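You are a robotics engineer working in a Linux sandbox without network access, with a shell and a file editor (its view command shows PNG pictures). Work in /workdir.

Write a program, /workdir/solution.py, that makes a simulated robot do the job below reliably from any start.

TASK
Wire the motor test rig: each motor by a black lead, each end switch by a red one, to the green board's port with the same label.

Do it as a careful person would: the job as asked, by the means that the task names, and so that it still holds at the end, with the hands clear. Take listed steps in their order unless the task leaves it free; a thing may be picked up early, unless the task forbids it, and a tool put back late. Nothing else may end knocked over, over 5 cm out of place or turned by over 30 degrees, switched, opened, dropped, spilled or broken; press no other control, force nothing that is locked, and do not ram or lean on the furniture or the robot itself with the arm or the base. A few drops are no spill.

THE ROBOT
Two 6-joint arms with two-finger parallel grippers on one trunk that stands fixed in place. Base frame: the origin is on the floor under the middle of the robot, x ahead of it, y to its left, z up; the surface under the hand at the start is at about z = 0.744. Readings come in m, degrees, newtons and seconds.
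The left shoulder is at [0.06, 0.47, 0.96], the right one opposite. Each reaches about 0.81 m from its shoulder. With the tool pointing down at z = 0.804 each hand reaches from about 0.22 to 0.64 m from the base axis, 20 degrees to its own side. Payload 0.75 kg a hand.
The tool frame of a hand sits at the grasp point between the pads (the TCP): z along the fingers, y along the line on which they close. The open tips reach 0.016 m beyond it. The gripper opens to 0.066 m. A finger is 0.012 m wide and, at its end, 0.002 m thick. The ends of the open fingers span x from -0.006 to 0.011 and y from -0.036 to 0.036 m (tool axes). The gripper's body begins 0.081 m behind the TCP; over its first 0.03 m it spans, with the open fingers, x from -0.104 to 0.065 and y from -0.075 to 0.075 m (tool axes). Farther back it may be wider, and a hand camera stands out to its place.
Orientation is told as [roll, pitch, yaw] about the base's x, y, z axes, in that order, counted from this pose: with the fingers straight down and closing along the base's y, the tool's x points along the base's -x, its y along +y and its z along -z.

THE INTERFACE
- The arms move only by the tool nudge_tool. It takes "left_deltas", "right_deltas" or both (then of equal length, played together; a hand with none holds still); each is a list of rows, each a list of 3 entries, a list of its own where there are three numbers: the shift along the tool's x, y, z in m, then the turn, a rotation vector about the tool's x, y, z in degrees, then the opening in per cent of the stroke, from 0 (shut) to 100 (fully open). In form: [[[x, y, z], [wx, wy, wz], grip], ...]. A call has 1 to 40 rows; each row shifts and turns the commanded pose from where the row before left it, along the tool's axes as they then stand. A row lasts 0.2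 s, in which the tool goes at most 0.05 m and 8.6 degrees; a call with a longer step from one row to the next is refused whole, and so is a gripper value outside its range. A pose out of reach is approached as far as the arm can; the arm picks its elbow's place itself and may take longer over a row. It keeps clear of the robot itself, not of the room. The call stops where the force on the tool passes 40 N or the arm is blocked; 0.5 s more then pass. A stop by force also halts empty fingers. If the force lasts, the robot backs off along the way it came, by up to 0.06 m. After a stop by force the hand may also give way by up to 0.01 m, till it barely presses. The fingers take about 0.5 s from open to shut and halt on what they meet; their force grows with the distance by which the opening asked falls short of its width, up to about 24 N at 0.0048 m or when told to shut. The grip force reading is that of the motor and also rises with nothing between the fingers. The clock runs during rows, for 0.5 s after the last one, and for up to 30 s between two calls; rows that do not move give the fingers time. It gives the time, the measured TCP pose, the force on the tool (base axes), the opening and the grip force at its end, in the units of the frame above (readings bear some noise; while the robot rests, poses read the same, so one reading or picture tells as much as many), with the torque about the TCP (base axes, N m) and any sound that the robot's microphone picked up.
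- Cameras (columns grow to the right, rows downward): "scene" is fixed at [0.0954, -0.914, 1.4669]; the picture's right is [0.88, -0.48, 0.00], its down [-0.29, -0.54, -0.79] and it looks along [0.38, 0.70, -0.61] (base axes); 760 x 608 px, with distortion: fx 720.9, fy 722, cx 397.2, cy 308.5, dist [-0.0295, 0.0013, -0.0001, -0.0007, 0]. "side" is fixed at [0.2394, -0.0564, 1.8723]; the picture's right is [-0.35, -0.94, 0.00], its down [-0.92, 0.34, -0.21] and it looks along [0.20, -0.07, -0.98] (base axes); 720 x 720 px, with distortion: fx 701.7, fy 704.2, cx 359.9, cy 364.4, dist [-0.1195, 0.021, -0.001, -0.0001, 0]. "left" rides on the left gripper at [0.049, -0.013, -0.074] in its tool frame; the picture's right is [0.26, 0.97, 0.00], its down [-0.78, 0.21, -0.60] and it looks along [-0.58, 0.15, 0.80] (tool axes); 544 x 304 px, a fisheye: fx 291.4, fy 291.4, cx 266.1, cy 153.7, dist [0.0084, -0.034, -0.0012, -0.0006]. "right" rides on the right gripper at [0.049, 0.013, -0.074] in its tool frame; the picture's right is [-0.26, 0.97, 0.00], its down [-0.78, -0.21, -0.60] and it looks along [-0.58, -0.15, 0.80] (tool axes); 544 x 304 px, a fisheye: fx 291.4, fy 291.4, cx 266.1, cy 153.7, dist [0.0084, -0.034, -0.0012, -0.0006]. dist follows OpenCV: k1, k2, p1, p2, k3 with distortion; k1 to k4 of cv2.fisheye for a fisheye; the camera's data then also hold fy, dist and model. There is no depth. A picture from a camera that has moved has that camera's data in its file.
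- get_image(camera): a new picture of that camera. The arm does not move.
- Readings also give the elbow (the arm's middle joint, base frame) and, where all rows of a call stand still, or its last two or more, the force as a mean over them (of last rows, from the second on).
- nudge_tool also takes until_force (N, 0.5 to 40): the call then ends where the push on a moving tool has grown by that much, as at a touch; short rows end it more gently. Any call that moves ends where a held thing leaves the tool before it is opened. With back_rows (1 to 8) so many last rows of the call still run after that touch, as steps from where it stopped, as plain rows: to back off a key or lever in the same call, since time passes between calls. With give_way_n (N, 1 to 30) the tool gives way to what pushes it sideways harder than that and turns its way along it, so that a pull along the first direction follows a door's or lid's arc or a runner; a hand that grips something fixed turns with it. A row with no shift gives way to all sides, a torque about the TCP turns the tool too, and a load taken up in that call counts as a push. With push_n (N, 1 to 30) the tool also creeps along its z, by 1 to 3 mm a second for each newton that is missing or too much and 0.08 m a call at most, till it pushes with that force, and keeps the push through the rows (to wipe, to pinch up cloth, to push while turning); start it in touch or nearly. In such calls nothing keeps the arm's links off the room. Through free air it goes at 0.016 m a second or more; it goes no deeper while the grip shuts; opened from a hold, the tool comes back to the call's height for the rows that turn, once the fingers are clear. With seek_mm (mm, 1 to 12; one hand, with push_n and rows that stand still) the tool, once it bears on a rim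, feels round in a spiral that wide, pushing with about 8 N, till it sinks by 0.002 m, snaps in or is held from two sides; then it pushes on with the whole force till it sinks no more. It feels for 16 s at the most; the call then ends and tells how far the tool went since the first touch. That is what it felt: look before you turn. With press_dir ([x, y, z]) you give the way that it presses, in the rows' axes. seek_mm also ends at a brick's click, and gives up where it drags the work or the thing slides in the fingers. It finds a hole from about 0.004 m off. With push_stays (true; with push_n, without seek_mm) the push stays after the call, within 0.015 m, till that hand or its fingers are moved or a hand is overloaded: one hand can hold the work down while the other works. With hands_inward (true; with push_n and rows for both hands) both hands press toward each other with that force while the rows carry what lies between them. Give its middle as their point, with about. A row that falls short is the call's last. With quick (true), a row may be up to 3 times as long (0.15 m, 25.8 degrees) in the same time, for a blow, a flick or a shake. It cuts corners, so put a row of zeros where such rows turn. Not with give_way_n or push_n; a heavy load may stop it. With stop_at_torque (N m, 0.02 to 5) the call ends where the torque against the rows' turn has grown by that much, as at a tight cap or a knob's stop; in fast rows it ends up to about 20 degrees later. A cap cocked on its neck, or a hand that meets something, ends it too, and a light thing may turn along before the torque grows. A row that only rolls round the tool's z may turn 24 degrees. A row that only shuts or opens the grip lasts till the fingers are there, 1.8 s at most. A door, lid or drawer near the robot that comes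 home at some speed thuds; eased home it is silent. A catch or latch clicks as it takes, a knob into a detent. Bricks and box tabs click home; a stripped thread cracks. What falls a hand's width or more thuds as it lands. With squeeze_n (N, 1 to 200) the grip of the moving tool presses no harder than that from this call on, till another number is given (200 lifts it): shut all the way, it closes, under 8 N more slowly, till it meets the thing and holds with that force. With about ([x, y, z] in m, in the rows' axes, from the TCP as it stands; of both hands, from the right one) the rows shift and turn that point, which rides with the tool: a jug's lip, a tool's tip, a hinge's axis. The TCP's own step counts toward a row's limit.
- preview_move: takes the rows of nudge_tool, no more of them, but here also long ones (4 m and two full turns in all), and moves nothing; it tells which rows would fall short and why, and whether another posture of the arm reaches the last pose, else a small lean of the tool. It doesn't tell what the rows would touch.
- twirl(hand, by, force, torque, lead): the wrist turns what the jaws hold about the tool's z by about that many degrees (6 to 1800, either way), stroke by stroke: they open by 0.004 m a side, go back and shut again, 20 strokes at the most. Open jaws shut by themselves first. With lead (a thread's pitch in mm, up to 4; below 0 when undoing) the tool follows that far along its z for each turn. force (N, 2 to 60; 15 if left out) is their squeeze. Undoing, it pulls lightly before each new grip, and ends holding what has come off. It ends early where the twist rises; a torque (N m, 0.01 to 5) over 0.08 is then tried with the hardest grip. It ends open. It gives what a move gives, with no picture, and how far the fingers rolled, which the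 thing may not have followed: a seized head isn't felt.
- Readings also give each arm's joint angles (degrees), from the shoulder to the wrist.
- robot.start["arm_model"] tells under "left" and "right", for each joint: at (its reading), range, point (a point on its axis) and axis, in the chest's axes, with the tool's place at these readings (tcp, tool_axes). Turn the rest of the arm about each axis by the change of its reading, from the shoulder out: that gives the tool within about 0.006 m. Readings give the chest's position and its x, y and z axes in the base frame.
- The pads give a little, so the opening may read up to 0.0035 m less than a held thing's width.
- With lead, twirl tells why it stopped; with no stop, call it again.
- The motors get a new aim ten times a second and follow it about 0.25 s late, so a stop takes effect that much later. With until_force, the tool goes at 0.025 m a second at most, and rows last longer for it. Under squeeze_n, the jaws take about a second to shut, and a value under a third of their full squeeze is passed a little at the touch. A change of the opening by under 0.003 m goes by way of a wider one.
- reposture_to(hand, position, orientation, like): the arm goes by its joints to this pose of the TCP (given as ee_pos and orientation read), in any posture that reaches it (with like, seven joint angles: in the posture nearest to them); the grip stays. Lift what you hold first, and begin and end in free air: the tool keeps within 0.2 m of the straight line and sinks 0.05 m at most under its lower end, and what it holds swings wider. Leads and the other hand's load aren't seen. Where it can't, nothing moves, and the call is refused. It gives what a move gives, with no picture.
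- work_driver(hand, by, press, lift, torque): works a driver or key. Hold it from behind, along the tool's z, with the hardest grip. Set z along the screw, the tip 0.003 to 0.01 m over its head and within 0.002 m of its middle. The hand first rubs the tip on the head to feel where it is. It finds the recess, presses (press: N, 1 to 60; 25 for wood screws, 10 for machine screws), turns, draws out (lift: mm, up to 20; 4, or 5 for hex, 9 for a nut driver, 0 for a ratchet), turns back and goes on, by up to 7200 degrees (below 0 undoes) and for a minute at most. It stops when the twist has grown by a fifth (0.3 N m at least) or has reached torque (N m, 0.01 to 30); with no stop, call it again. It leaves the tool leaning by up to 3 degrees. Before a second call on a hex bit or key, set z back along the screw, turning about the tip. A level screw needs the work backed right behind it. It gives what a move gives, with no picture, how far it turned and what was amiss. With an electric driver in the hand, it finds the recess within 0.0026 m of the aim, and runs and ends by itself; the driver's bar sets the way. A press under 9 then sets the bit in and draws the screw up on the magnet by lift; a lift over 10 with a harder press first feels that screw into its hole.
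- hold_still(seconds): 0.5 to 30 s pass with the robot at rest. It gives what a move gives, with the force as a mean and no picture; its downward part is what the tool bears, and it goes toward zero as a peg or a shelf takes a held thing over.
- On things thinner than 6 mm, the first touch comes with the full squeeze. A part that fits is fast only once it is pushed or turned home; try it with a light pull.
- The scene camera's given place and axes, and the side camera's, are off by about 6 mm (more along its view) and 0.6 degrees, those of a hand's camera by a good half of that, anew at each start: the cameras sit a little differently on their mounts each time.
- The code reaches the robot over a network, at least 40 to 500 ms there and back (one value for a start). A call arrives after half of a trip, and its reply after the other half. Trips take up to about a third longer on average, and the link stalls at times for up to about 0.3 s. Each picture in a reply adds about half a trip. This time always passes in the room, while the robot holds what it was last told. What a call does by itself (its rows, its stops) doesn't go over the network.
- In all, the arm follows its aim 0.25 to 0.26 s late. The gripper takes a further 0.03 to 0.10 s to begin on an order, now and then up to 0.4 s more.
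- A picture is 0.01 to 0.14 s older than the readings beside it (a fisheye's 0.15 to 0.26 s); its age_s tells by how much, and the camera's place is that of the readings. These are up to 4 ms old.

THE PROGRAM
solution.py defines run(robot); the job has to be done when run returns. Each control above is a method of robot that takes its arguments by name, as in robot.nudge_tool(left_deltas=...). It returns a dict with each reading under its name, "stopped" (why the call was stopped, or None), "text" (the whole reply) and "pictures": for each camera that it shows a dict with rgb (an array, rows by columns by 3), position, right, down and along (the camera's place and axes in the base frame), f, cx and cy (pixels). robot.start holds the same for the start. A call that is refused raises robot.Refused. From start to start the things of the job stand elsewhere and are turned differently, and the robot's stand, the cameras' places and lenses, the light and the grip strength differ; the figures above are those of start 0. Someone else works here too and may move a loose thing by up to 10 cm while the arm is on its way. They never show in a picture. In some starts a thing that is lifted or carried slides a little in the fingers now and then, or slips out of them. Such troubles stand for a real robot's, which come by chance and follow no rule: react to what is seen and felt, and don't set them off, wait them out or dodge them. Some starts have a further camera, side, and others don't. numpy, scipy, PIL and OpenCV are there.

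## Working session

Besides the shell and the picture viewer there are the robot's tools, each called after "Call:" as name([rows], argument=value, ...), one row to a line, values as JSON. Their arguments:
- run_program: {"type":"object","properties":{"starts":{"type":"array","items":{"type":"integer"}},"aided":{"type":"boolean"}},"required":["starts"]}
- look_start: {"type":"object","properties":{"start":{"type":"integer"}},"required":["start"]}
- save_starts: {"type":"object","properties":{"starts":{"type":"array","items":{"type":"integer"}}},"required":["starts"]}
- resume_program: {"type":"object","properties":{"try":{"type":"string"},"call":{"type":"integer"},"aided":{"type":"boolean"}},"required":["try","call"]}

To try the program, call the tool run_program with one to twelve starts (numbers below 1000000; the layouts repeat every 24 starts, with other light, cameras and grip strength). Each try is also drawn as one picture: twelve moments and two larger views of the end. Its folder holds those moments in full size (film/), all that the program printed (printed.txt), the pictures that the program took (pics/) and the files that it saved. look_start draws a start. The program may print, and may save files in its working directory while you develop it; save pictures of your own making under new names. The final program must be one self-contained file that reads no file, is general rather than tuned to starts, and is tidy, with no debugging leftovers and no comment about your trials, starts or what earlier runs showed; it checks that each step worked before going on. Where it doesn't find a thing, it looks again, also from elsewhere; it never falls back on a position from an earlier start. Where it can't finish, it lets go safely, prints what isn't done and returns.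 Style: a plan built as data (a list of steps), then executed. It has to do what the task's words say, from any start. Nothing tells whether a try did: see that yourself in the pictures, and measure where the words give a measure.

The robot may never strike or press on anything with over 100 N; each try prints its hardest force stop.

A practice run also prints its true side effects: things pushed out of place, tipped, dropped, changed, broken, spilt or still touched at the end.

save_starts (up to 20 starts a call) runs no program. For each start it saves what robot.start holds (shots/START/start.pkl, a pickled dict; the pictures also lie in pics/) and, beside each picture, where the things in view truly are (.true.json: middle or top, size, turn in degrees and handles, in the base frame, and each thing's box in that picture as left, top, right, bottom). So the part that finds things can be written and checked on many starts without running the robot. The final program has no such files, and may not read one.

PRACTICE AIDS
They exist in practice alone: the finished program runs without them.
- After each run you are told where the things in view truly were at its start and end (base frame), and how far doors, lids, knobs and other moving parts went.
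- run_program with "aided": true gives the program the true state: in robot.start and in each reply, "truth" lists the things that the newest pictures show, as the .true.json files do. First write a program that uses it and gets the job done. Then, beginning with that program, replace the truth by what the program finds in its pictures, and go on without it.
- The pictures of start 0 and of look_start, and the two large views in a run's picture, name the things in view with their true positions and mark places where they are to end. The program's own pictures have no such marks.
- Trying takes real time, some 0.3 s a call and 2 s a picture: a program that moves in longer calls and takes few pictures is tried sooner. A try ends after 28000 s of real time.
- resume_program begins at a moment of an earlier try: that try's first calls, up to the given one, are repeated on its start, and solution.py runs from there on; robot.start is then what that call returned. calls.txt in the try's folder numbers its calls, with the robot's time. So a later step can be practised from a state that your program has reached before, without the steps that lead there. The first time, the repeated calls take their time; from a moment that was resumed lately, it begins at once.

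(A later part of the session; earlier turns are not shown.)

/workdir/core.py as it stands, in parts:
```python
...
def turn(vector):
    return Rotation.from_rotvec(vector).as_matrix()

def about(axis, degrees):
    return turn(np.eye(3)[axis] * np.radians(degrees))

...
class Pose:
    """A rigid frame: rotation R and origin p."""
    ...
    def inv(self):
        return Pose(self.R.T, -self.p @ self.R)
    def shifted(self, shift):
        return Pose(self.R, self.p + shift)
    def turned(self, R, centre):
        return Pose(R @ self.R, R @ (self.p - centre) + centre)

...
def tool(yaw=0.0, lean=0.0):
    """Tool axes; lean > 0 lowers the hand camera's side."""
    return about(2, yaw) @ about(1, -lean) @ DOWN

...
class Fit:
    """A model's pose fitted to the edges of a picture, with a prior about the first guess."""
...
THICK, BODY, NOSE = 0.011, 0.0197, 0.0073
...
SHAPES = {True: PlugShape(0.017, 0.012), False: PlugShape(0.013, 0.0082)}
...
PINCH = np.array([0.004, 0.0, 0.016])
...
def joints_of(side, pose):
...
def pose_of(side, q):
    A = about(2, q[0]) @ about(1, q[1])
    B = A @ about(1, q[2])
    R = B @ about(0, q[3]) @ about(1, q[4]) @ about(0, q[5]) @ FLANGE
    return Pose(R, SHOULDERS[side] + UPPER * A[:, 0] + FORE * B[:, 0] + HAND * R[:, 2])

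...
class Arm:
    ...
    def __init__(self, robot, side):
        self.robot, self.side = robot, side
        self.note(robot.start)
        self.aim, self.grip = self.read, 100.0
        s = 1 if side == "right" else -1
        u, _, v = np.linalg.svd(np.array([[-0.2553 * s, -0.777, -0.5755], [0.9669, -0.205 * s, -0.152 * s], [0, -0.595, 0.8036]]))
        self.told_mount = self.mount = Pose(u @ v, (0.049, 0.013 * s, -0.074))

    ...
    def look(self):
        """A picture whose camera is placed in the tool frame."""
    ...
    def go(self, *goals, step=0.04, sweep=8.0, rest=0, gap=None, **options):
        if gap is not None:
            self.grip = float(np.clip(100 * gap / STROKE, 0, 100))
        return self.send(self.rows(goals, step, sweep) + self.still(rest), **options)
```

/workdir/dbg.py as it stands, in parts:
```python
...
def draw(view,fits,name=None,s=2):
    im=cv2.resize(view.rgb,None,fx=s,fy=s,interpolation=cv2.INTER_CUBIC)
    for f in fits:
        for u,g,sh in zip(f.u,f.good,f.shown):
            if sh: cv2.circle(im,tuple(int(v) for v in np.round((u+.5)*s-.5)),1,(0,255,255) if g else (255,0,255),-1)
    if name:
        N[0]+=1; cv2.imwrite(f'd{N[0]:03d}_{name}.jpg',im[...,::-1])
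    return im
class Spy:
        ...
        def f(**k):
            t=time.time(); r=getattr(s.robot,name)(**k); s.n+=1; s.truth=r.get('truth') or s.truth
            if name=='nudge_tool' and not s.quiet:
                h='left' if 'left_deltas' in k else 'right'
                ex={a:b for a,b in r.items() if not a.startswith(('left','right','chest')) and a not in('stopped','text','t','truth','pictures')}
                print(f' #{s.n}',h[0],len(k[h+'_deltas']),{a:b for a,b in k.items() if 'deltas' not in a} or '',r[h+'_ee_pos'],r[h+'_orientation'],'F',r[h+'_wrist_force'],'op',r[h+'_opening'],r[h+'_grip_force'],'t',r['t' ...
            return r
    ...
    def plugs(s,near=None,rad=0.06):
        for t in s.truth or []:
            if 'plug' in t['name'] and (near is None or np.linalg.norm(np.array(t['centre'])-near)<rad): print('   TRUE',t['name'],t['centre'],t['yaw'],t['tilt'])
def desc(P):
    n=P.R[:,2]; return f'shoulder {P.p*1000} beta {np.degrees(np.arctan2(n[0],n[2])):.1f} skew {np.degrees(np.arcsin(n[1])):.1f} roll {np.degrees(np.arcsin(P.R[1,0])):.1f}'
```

View /workdir/v/a.png

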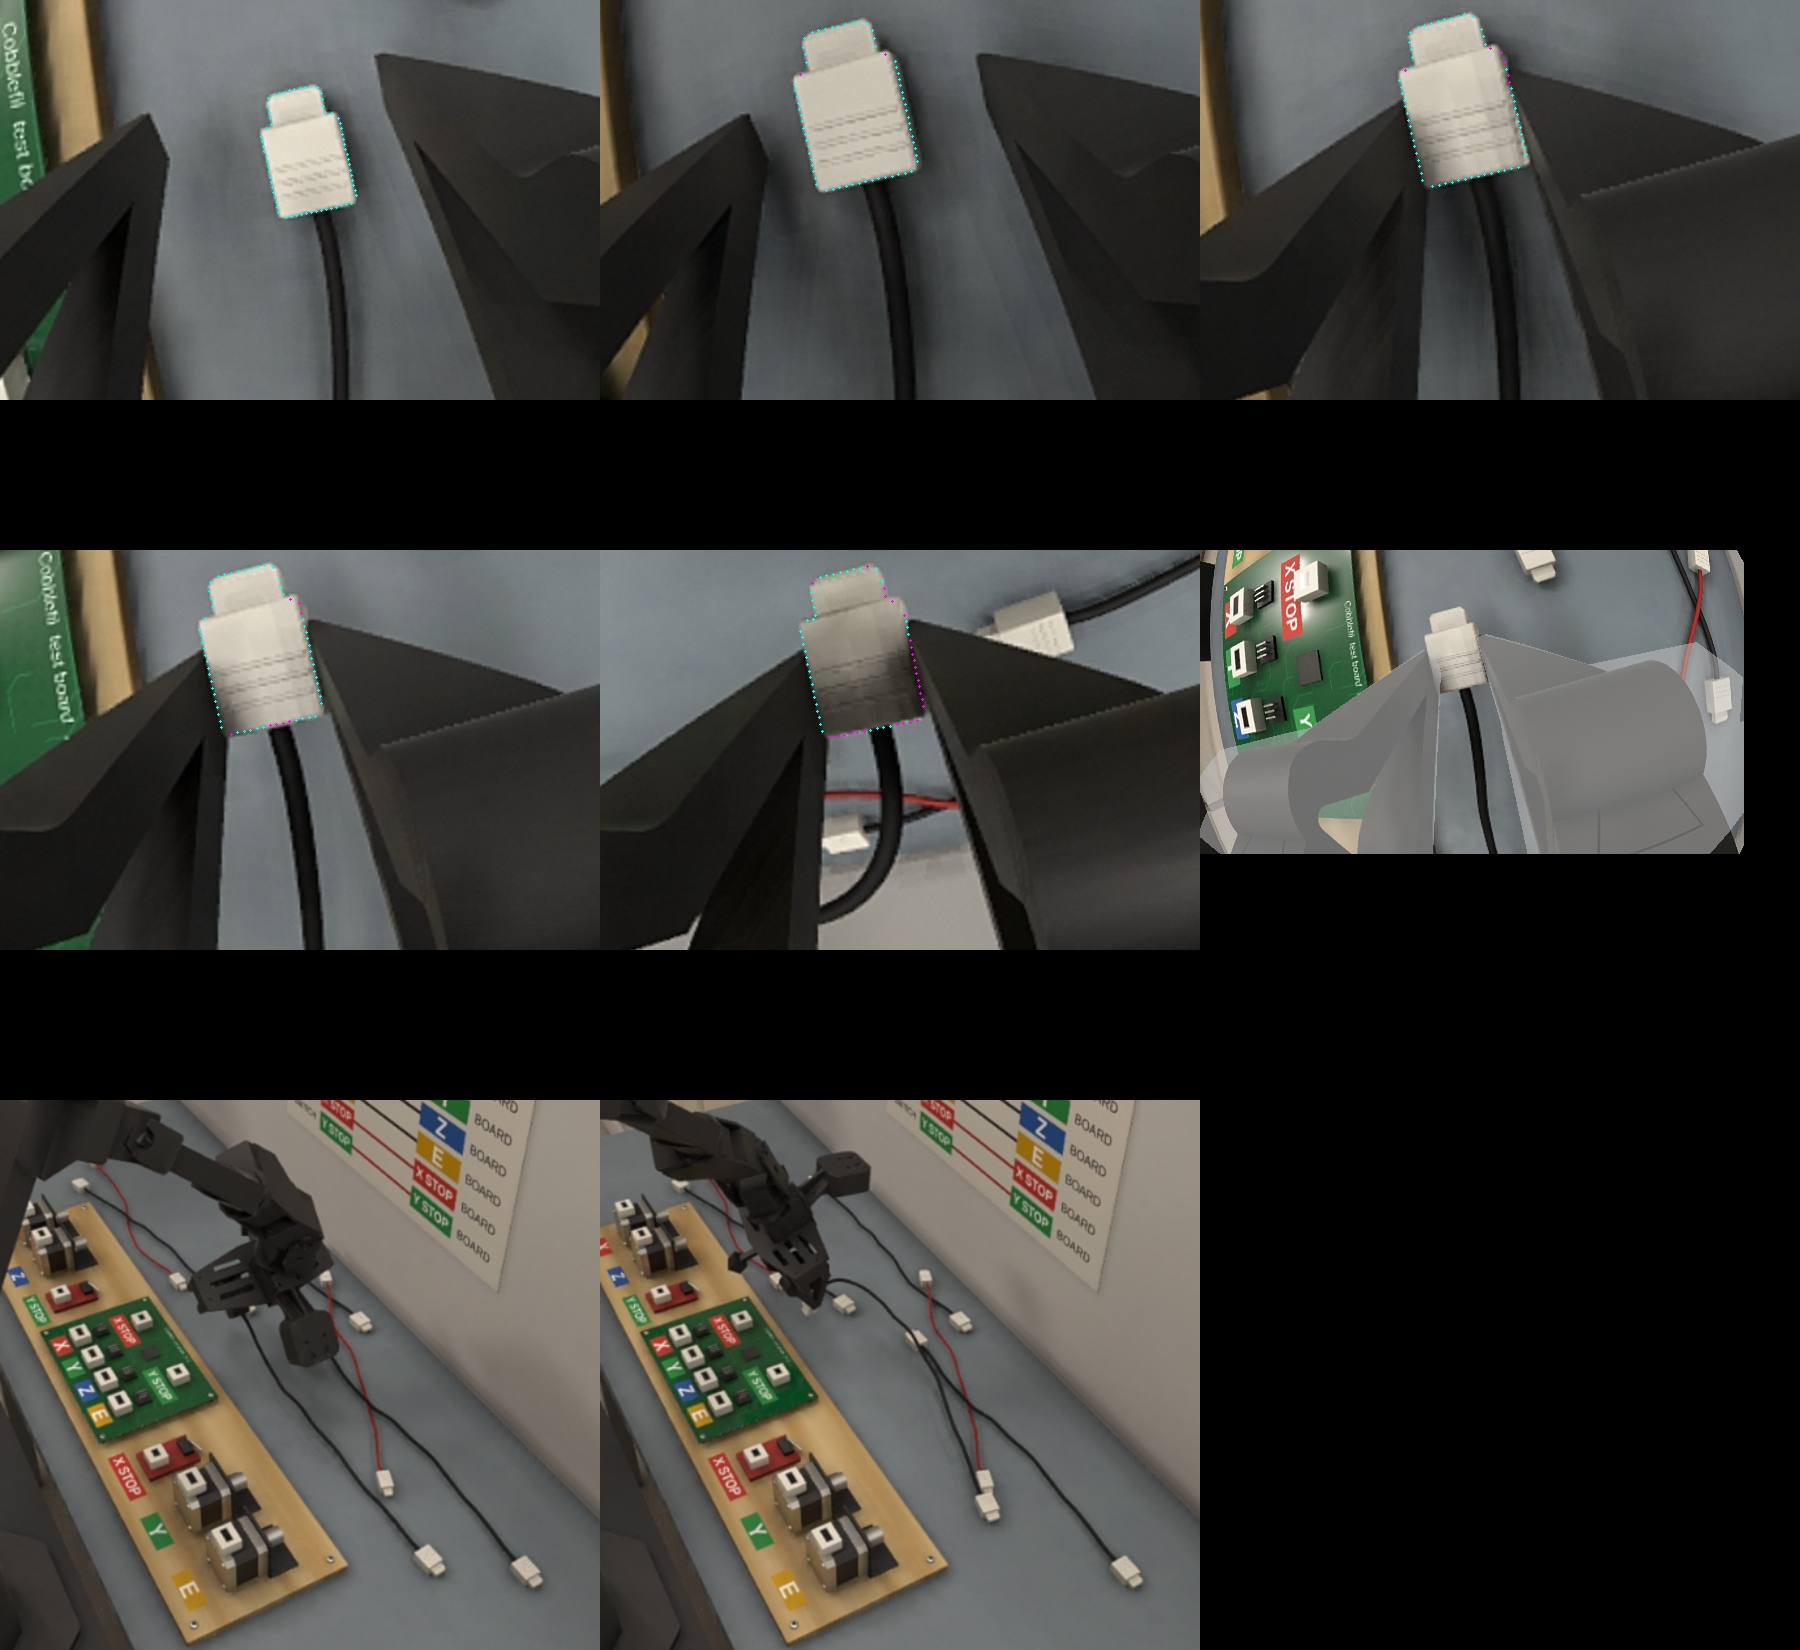

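```bash
cd /workdir; cat >> core.py <<'E'

    def settle(self, goal, within=0.001, tries=4, **options):
        """Brings the measured pose to the goal, aiming each joint past it by its friction."""
        want = joints_of(self.side, goal)
        for _ in range(tries):
            now = joints_of(self.side, self.read)
            way = np.where(np.abs(want - now) > 0.06, np.sign(want - now), 0)
            lead = np.where(way > 0, self.slack[0], self.slack[1])
            aim = np.where(way != 0, want + lead, now + self.slack.mean(0))
            if not self.go(pose_of(self.side, aim), rest=1, **options):
                return False
            lag = aim - joints_of(self.side, self.read)
            for row, sign in enumerate((1, -1)):
                self.slack[row] += 0.7 * (way == sign) * (np.clip(lag, -1.5, 1.5) - self.slack[row])
            self.slack = np.clip(self.slack, [[-0.1], [-1.5]], [[1.5], [0.1]])
            if np.linalg.norm(self.read(PINCH) - goal(PINCH)) < within:
                break
        return True
E
sed -i 's/        self.aim, self.grip = self.read, 100.0/        self.aim, self.grip, self.slack = self.read, 100.0, np.array([self.SLACK, -self.SLACK])/' core.py
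cat > solution.py <<'E'
import sys; sys.path.insert(0,'/workdir')
from dbg import *
def run(robot):
    r=Spy(robot); a=Arm(r,'right'); b=Arm(r,'left')
    a.mount=Pose(a.mount.R,[0.0473,0.0142,-0.0742]); a.grip=0
    held=Pose(about(1,61),[0.012,-0.0003,0.019])
    rig=Pose(about(2,0.2),[0.3225,-0.183,0.74])
    def see(tag):
        nonlocal held,rig
        v=a.look(); f=Fit(v,SHAPES[True],held,[0.002,0.0005,0.002,1.5,15,1.5],(14,10,8,5,3,2,2),PINCH); held=f.pose
        v.blocked=cv2.dilate(v.fingers,np.ones((5,5))).astype(np.float32)
        g=Fit(v,rig_model,v.tool.inv@rig,[0.004]*3+[1.5]*3,(12,12,8,8,5,3,2,2),PINCH); rig=v.tool@g.pose
        draw(v,[f,g],tag); P=g.pose.inv@held
        print(tag,f'{f.share:.2f}',desc(held),'rig',g.count,f'{g.share:.2f}',g.doubt[:3]*1000,rig.p*1000,'nose in rig',P([0,0,NOSE])*1000,P.R[:,2]*100); r.plugs(a.read.p)
    a.go(Pose(tool(0,10),[0.36,-0.30,0.85]),rest=1); see('over')
    R=rig.R@tool(0,20); Y=-0.12
    def at(nose): return Pose(R,rig(nose)-R@held([0,0,NOSE]))
    a.settle(at([0.092,Y,0.025]),0.002,2); see('high')
    R=rig.R@tool(0,20)
    a.settle(at([0.086,Y,0.004]),0.001,3); see('low')
    a.go(squeeze_n=4,rest=3); see('light')
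    start=at([0.082,Y,0.004]); a.settle(start,0.001,2)
    nose=start(held([0,0,NOSE])); 
    b0=np.degrees(np.arctan2(held.R[0,2],held.R[2,2]))
    for k in (0.33,0.67,1):
        piv=start(PINCH); d=turn(rig.R[:,1]*np.radians(-(b0-20)*k))@(piv-nose)
        g=Pose(R,nose+d-R@PINCH); print('goal',g.p*1000)
        a.settle(g,0.001,1)
        held=held.turned(about(1,-(b0-20)*0.25),PINCH)
        see('piv')
    a.go(squeeze_n=200,rest=3); see('hard')
    a.go(a.aim.shifted([0.01,0,0.0]),a.aim.shifted([0.01,0,0.05]),rest=1); see('up')
    r.get_image(camera='scene')
E
```

```text
(no output)
```

Call:
resume_program(try="005_start0", call=38, aided=true)

```text
start 0: the program ran to its end; ended at 66 s after 23 calls; force stops 0; side effects: motor lead1 a is still touched; picture: runs/006_start0/film.png
truly, at the start (base frame, m): motor lead middle [0.453, 0.029, 0.744]; motor plug middle [0.409, 0.202, 0.746], turned 13.0 degrees; motor plug middle [0.492, -0.145, 0.745], turned 10.0 degrees; motor lead middle [0.462, -0.369, 0.743]; motor plug middle [0.451, -0.191, 0.745], turned 3.0 degrees; motor plug middle [0.473, -0.547, 0.745], turned 3.0 degrees; motor lead middle [0.59, -0.06, 0.743]; motor plug middle [0.584, 0.118, 0.745], turned 2.0 degrees; motor plug middle [0.597, -0.239, 0.745], turned 2.0 degrees; motor lead middle [0.541, -0.415, 0.744]; motor plug middle [0.535, -0.236, 0.746], turned 2.0 degrees; motor plug middle [0.542, -0.593, 0.745], turned 1.0 degrees; switch lead middle [0.441, 0.094, 0.743]; switch plug middle [0.45, 0.256, 0.745], turned -1.0 degrees; switch plug middle [0.441, -0.068, 0.745], turned 3.0 degrees; switch lead middle [0.548, -0.298, 0.743]
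truly, at the end (base frame, m): motor lead middle [0.453, 0.029, 0.744]; motor plug middle [0.409, 0.202, 0.746], turned 13.0 degrees; motor plug middle [0.492, -0.145, 0.745], turned 10.0 degrees; motor lead middle [0.502, -0.352, 0.788]; motor plug middle [0.409, -0.297, 0.806], turned 91.0 degrees; motor plug middle [0.465, -0.471, 0.749], turned -32.0 degrees; motor lead middle [0.59, -0.06, 0.743]; motor plug middle [0.584, 0.118, 0.745], turned 2.0 degrees; motor plug middle [0.597, -0.239, 0.745], turned 2.0 degrees; motor lead middle [0.541, -0.415, 0.744]; motor plug middle [0.535, -0.236, 0.745], turned 3.0 degrees; motor plug middle [0.542, -0.593, 0.745], turned 1.0 degrees; switch lead middle [0.441, 0.094, 0.743]; switch plug middle [0.45, 0.256, 0.745], turned -1.0 degrees; switch plug middle [0.441, -0.068, 0.745], turned 3.0 degrees; switch lead middle [0.549, -0.298, 0.743]
0.4178, -0.2981, 0.7692] [1.4, -18.9, 0.0] F [-2.0, -0.5, 1.6] op 0.016 23.5 t 53.0  
 #8 r 2  [0.4225, -0.2986, 0.776] [1.6, -19.9, -0.1] F [0.2, -0.7, -1.7] op 0.016 24.0 t 54.1  
low 0.78 shoulder [11.2 -0.3 18.1] beta 60.0 skew 0.4 roll 0.9 rig 30 1.00 [0.8 4.  3.9] [ 324.6 -179.6  743.8] nose in rig [  89.7 -119.6    9.5] [-63.2   1.  -77.5]
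   TRUE motor plug [0.423, -0.296, 0.76] 91.0 38
 #10 r 3 {'squeeze_n': 4} [0.4225, -0.2984, 0.7765] [1.7, -19.6, -0.3] F [-0.4, 0.6, -1.0] op 0.0166 5.1 t 55.8  
light 0.77 shoulder [11.3 -0.2 17.7] beta 58.9 skew -0.1 roll 1.0 rig 27 1.00 [0.8 4.  3.9] [ 324.6 -179.6  743.8] nose in rig [  89.5 -119.4   10.1] [-62.1   0.4 -78.4]
   TRUE motor plug [0.423, -0.296, 0.761] 91.0 38
 #12 r 2  [0.4157, -0.3002, 0.771] [1.4, -19.2, -0.4] F [0.1, 0.1, 0.2] op 0.0166 5.0 t 57.3  
goal [ 413.8 -299.8  772.8]
 #13 r 2  [0.4144, -0.2995, 0.7737] [1.1, -19.4, 0.0] F [3.4, 1.1, -1.9] op 0.0166 5.3 t 58.4  
piv 0.83 shoulder [11.  -0.3 18. ] beta 55.3 skew -0.7 roll 1.1 rig 43 1.00 [1.  4.  3.2] [ 323.8 -179.8  743.8] nose in rig [  82.7 -121.2    6.5] [-58.   -1.4 -81.5]
   TRUE motor plug [0.415, -0.297, 0.758] 91.0 38
goal [ 410.9 -299.9  774.5]
 #15 r 2  [0.4127, -0.2989, 0.7755] [1.9, -19.3, -1.4] F [4.1, 0.8, -2.0] op 0.0165 5.3 t 59.9  
piv 0.86 shoulder [11.  -0.4 18.2] beta 54.6 skew -1.1 roll 1.1 rig 44 0.98 [1.  4.  3.2] [ 323.9 -179.6  743.5] nose in rig [  81.2 -120.3    8.1] [-57.4   0.  -81.9]
   TRUE motor plug [0.413, -0.297, 0.76] 90.0 38
goal [ 407.7 -299.9  775.4]
 #17 r 2  [0.4076, -0.2996, 0.7759] [1.2, -19.5, 0.0] F [3.1, 1.5, -0.3] op 0.0165 5.4 t 61.5  
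piv 0.85 shoulder [11.  -0.4 18.2] beta 54.7 skew -1.3 roll 1.2 rig 46 0.96 [1.1 4.  3.4] [ 323.8 -179.7  743.3] nose in rig [  76.6 -121.3    8.4] [-57.4  -2.2 -81.9]
   TRUE motor plug [0.408, -0.297, 0.761] 91.0 38
 #19 r 3 {'squeeze_n': 200} [0.4074, -0.2996, 0.776] [1.2, -19.5, 0.0] F [2.3, 0.5, -0.3] op 0.0161 24.1 t 63.1  
hard 0.80 shoulder [10.9 -0.4 18.5] beta 55.0 skew -1.0 roll 1.6 rig 46 0.96 [1.1 4.  3.4] [ 323.9 -179.6  743.2] nose in rig [  76.5 -121.4    8.1] [-57.9  -1.7 -81.5]
   TRUE motor plug [0.408, -0.297, 0.761] 91.0 38
 #21 r 4  [0.4085, -0.2989, 0.821] [0.7, -18.5, 0.3] F [-0.7, 0.9, -3.0] op 0.0161 23.9 t 65.0  
up 0.62 shoulder [10.8 -0.3 18.1] beta 56.8 skew -0.6 roll 1.6 rig 23 1.00 [1.3 4.  4. ] [ 323.5 -179.4  743.1] nose in rig [  77.2 -119.9   54. ] [-61.7  -1.8 -78.7]
   TRUE motor plug [0.409, -0.297, 0.806] 91.0 39
```

```bash
cd /workdir; ls; wc -l *.py; cat solution.py
```

```text
__pycache__
ba.pkl
ba.py
ba2.py
ba3.py
core.py
dbg.py
dev.py
lib.py
pics
runs
shots
solution.py
start0
v
vis0.py
   44 ba.py
   42 ba2.py
   36 ba3.py
  377 core.py
   28 dbg.py
   55 dev.py
   32 lib.py
   33 solution.py
  119 vis0.py
  766 total
import sys; sys.path.insert(0,'/workdir')
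from dbg import *
def run(robot):
    r=Spy(robot); a=Arm(r,'right'); b=Arm(r,'left')
    a.mount=Pose(a.mount.R,[0.0473,0.0142,-0.0742]); a.grip=0
    held=Pose(about(1,61),[0.012,-0.0003,0.019])
    rig=Pose(about(2,0.2),[0.3225,-0.183,0.74])
    def see(tag):
        nonlocal held,rig
        v=a.look(); f=Fit(v,SHAPES[True],held,[0.002,0.0005,0.002,1.5,15,1.5],(14,10,8,5,3,2,2),PINCH); held=f.pose
        v.blocked=cv2.dilate(v.fingers,np.ones((5,5))).astype(np.float32)
        g=Fit(v,rig_model,v.tool.inv@rig,[0.004]*3+[1.5]*3,(12,12,8,8,5,3,2,2),PINCH); rig=v.tool@g.pose
        draw(v,[f,g],tag); P=g.pose.inv@held
        print(tag,f'{f.share:.2f}',desc(held),'rig',g.count,f'{g.share:.2f}',g.doubt[:3]*1000,rig.p*1000,'nose in rig',P([0,0,NOSE])*1000,P.R[:,2]*100); r.plugs(a.read.p)
    a.go(Pose(tool(0,10),[0.36,-0.30,0.85]),rest=1); see('over')
    R=rig.R@tool(0,20); Y=-0.12
    def at(nose): return Pose(R,rig(nose)-R@held([0,0,NOSE]))
    a.settle(at([0.092,Y,0.025]),0.002,2); see('high')
    R=rig.R@tool(0,20)
    a.settle(at([0.086,Y,0.004]),0.001,3); see('low')
    a.go(squeeze_n=4,rest=3); see('light')
    start=at([0.082,Y,0.004]); a.settle(start,0.001,2)
    nose=start(held([0,0,NOSE])); 
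    b0=np.degrees(np.arctan2(held.R[0,2],held.R[2,2]))
    for k in (0.33,0.67,1):
        piv=start(PINCH); d=turn(rig.R[:,1]*np.radians(-(b0-20)*k))@(piv-nose)
        g=Pose(R,nose+d-R@PINCH); print('goal',g.p*1000)
        a.settle(g,0.001,1)
        held=held.turned(about(1,-(b0-20)*0.25),PINCH)
        see('piv')
    a.go(squeeze_n=200,rest=3); see('hard')
    a.go(a.aim.shifted([0.01,0,0.0]),a.aim.shifted([0.01,0,0.05]),rest=1); see('up')
    r.get_image(camera='scene')
```

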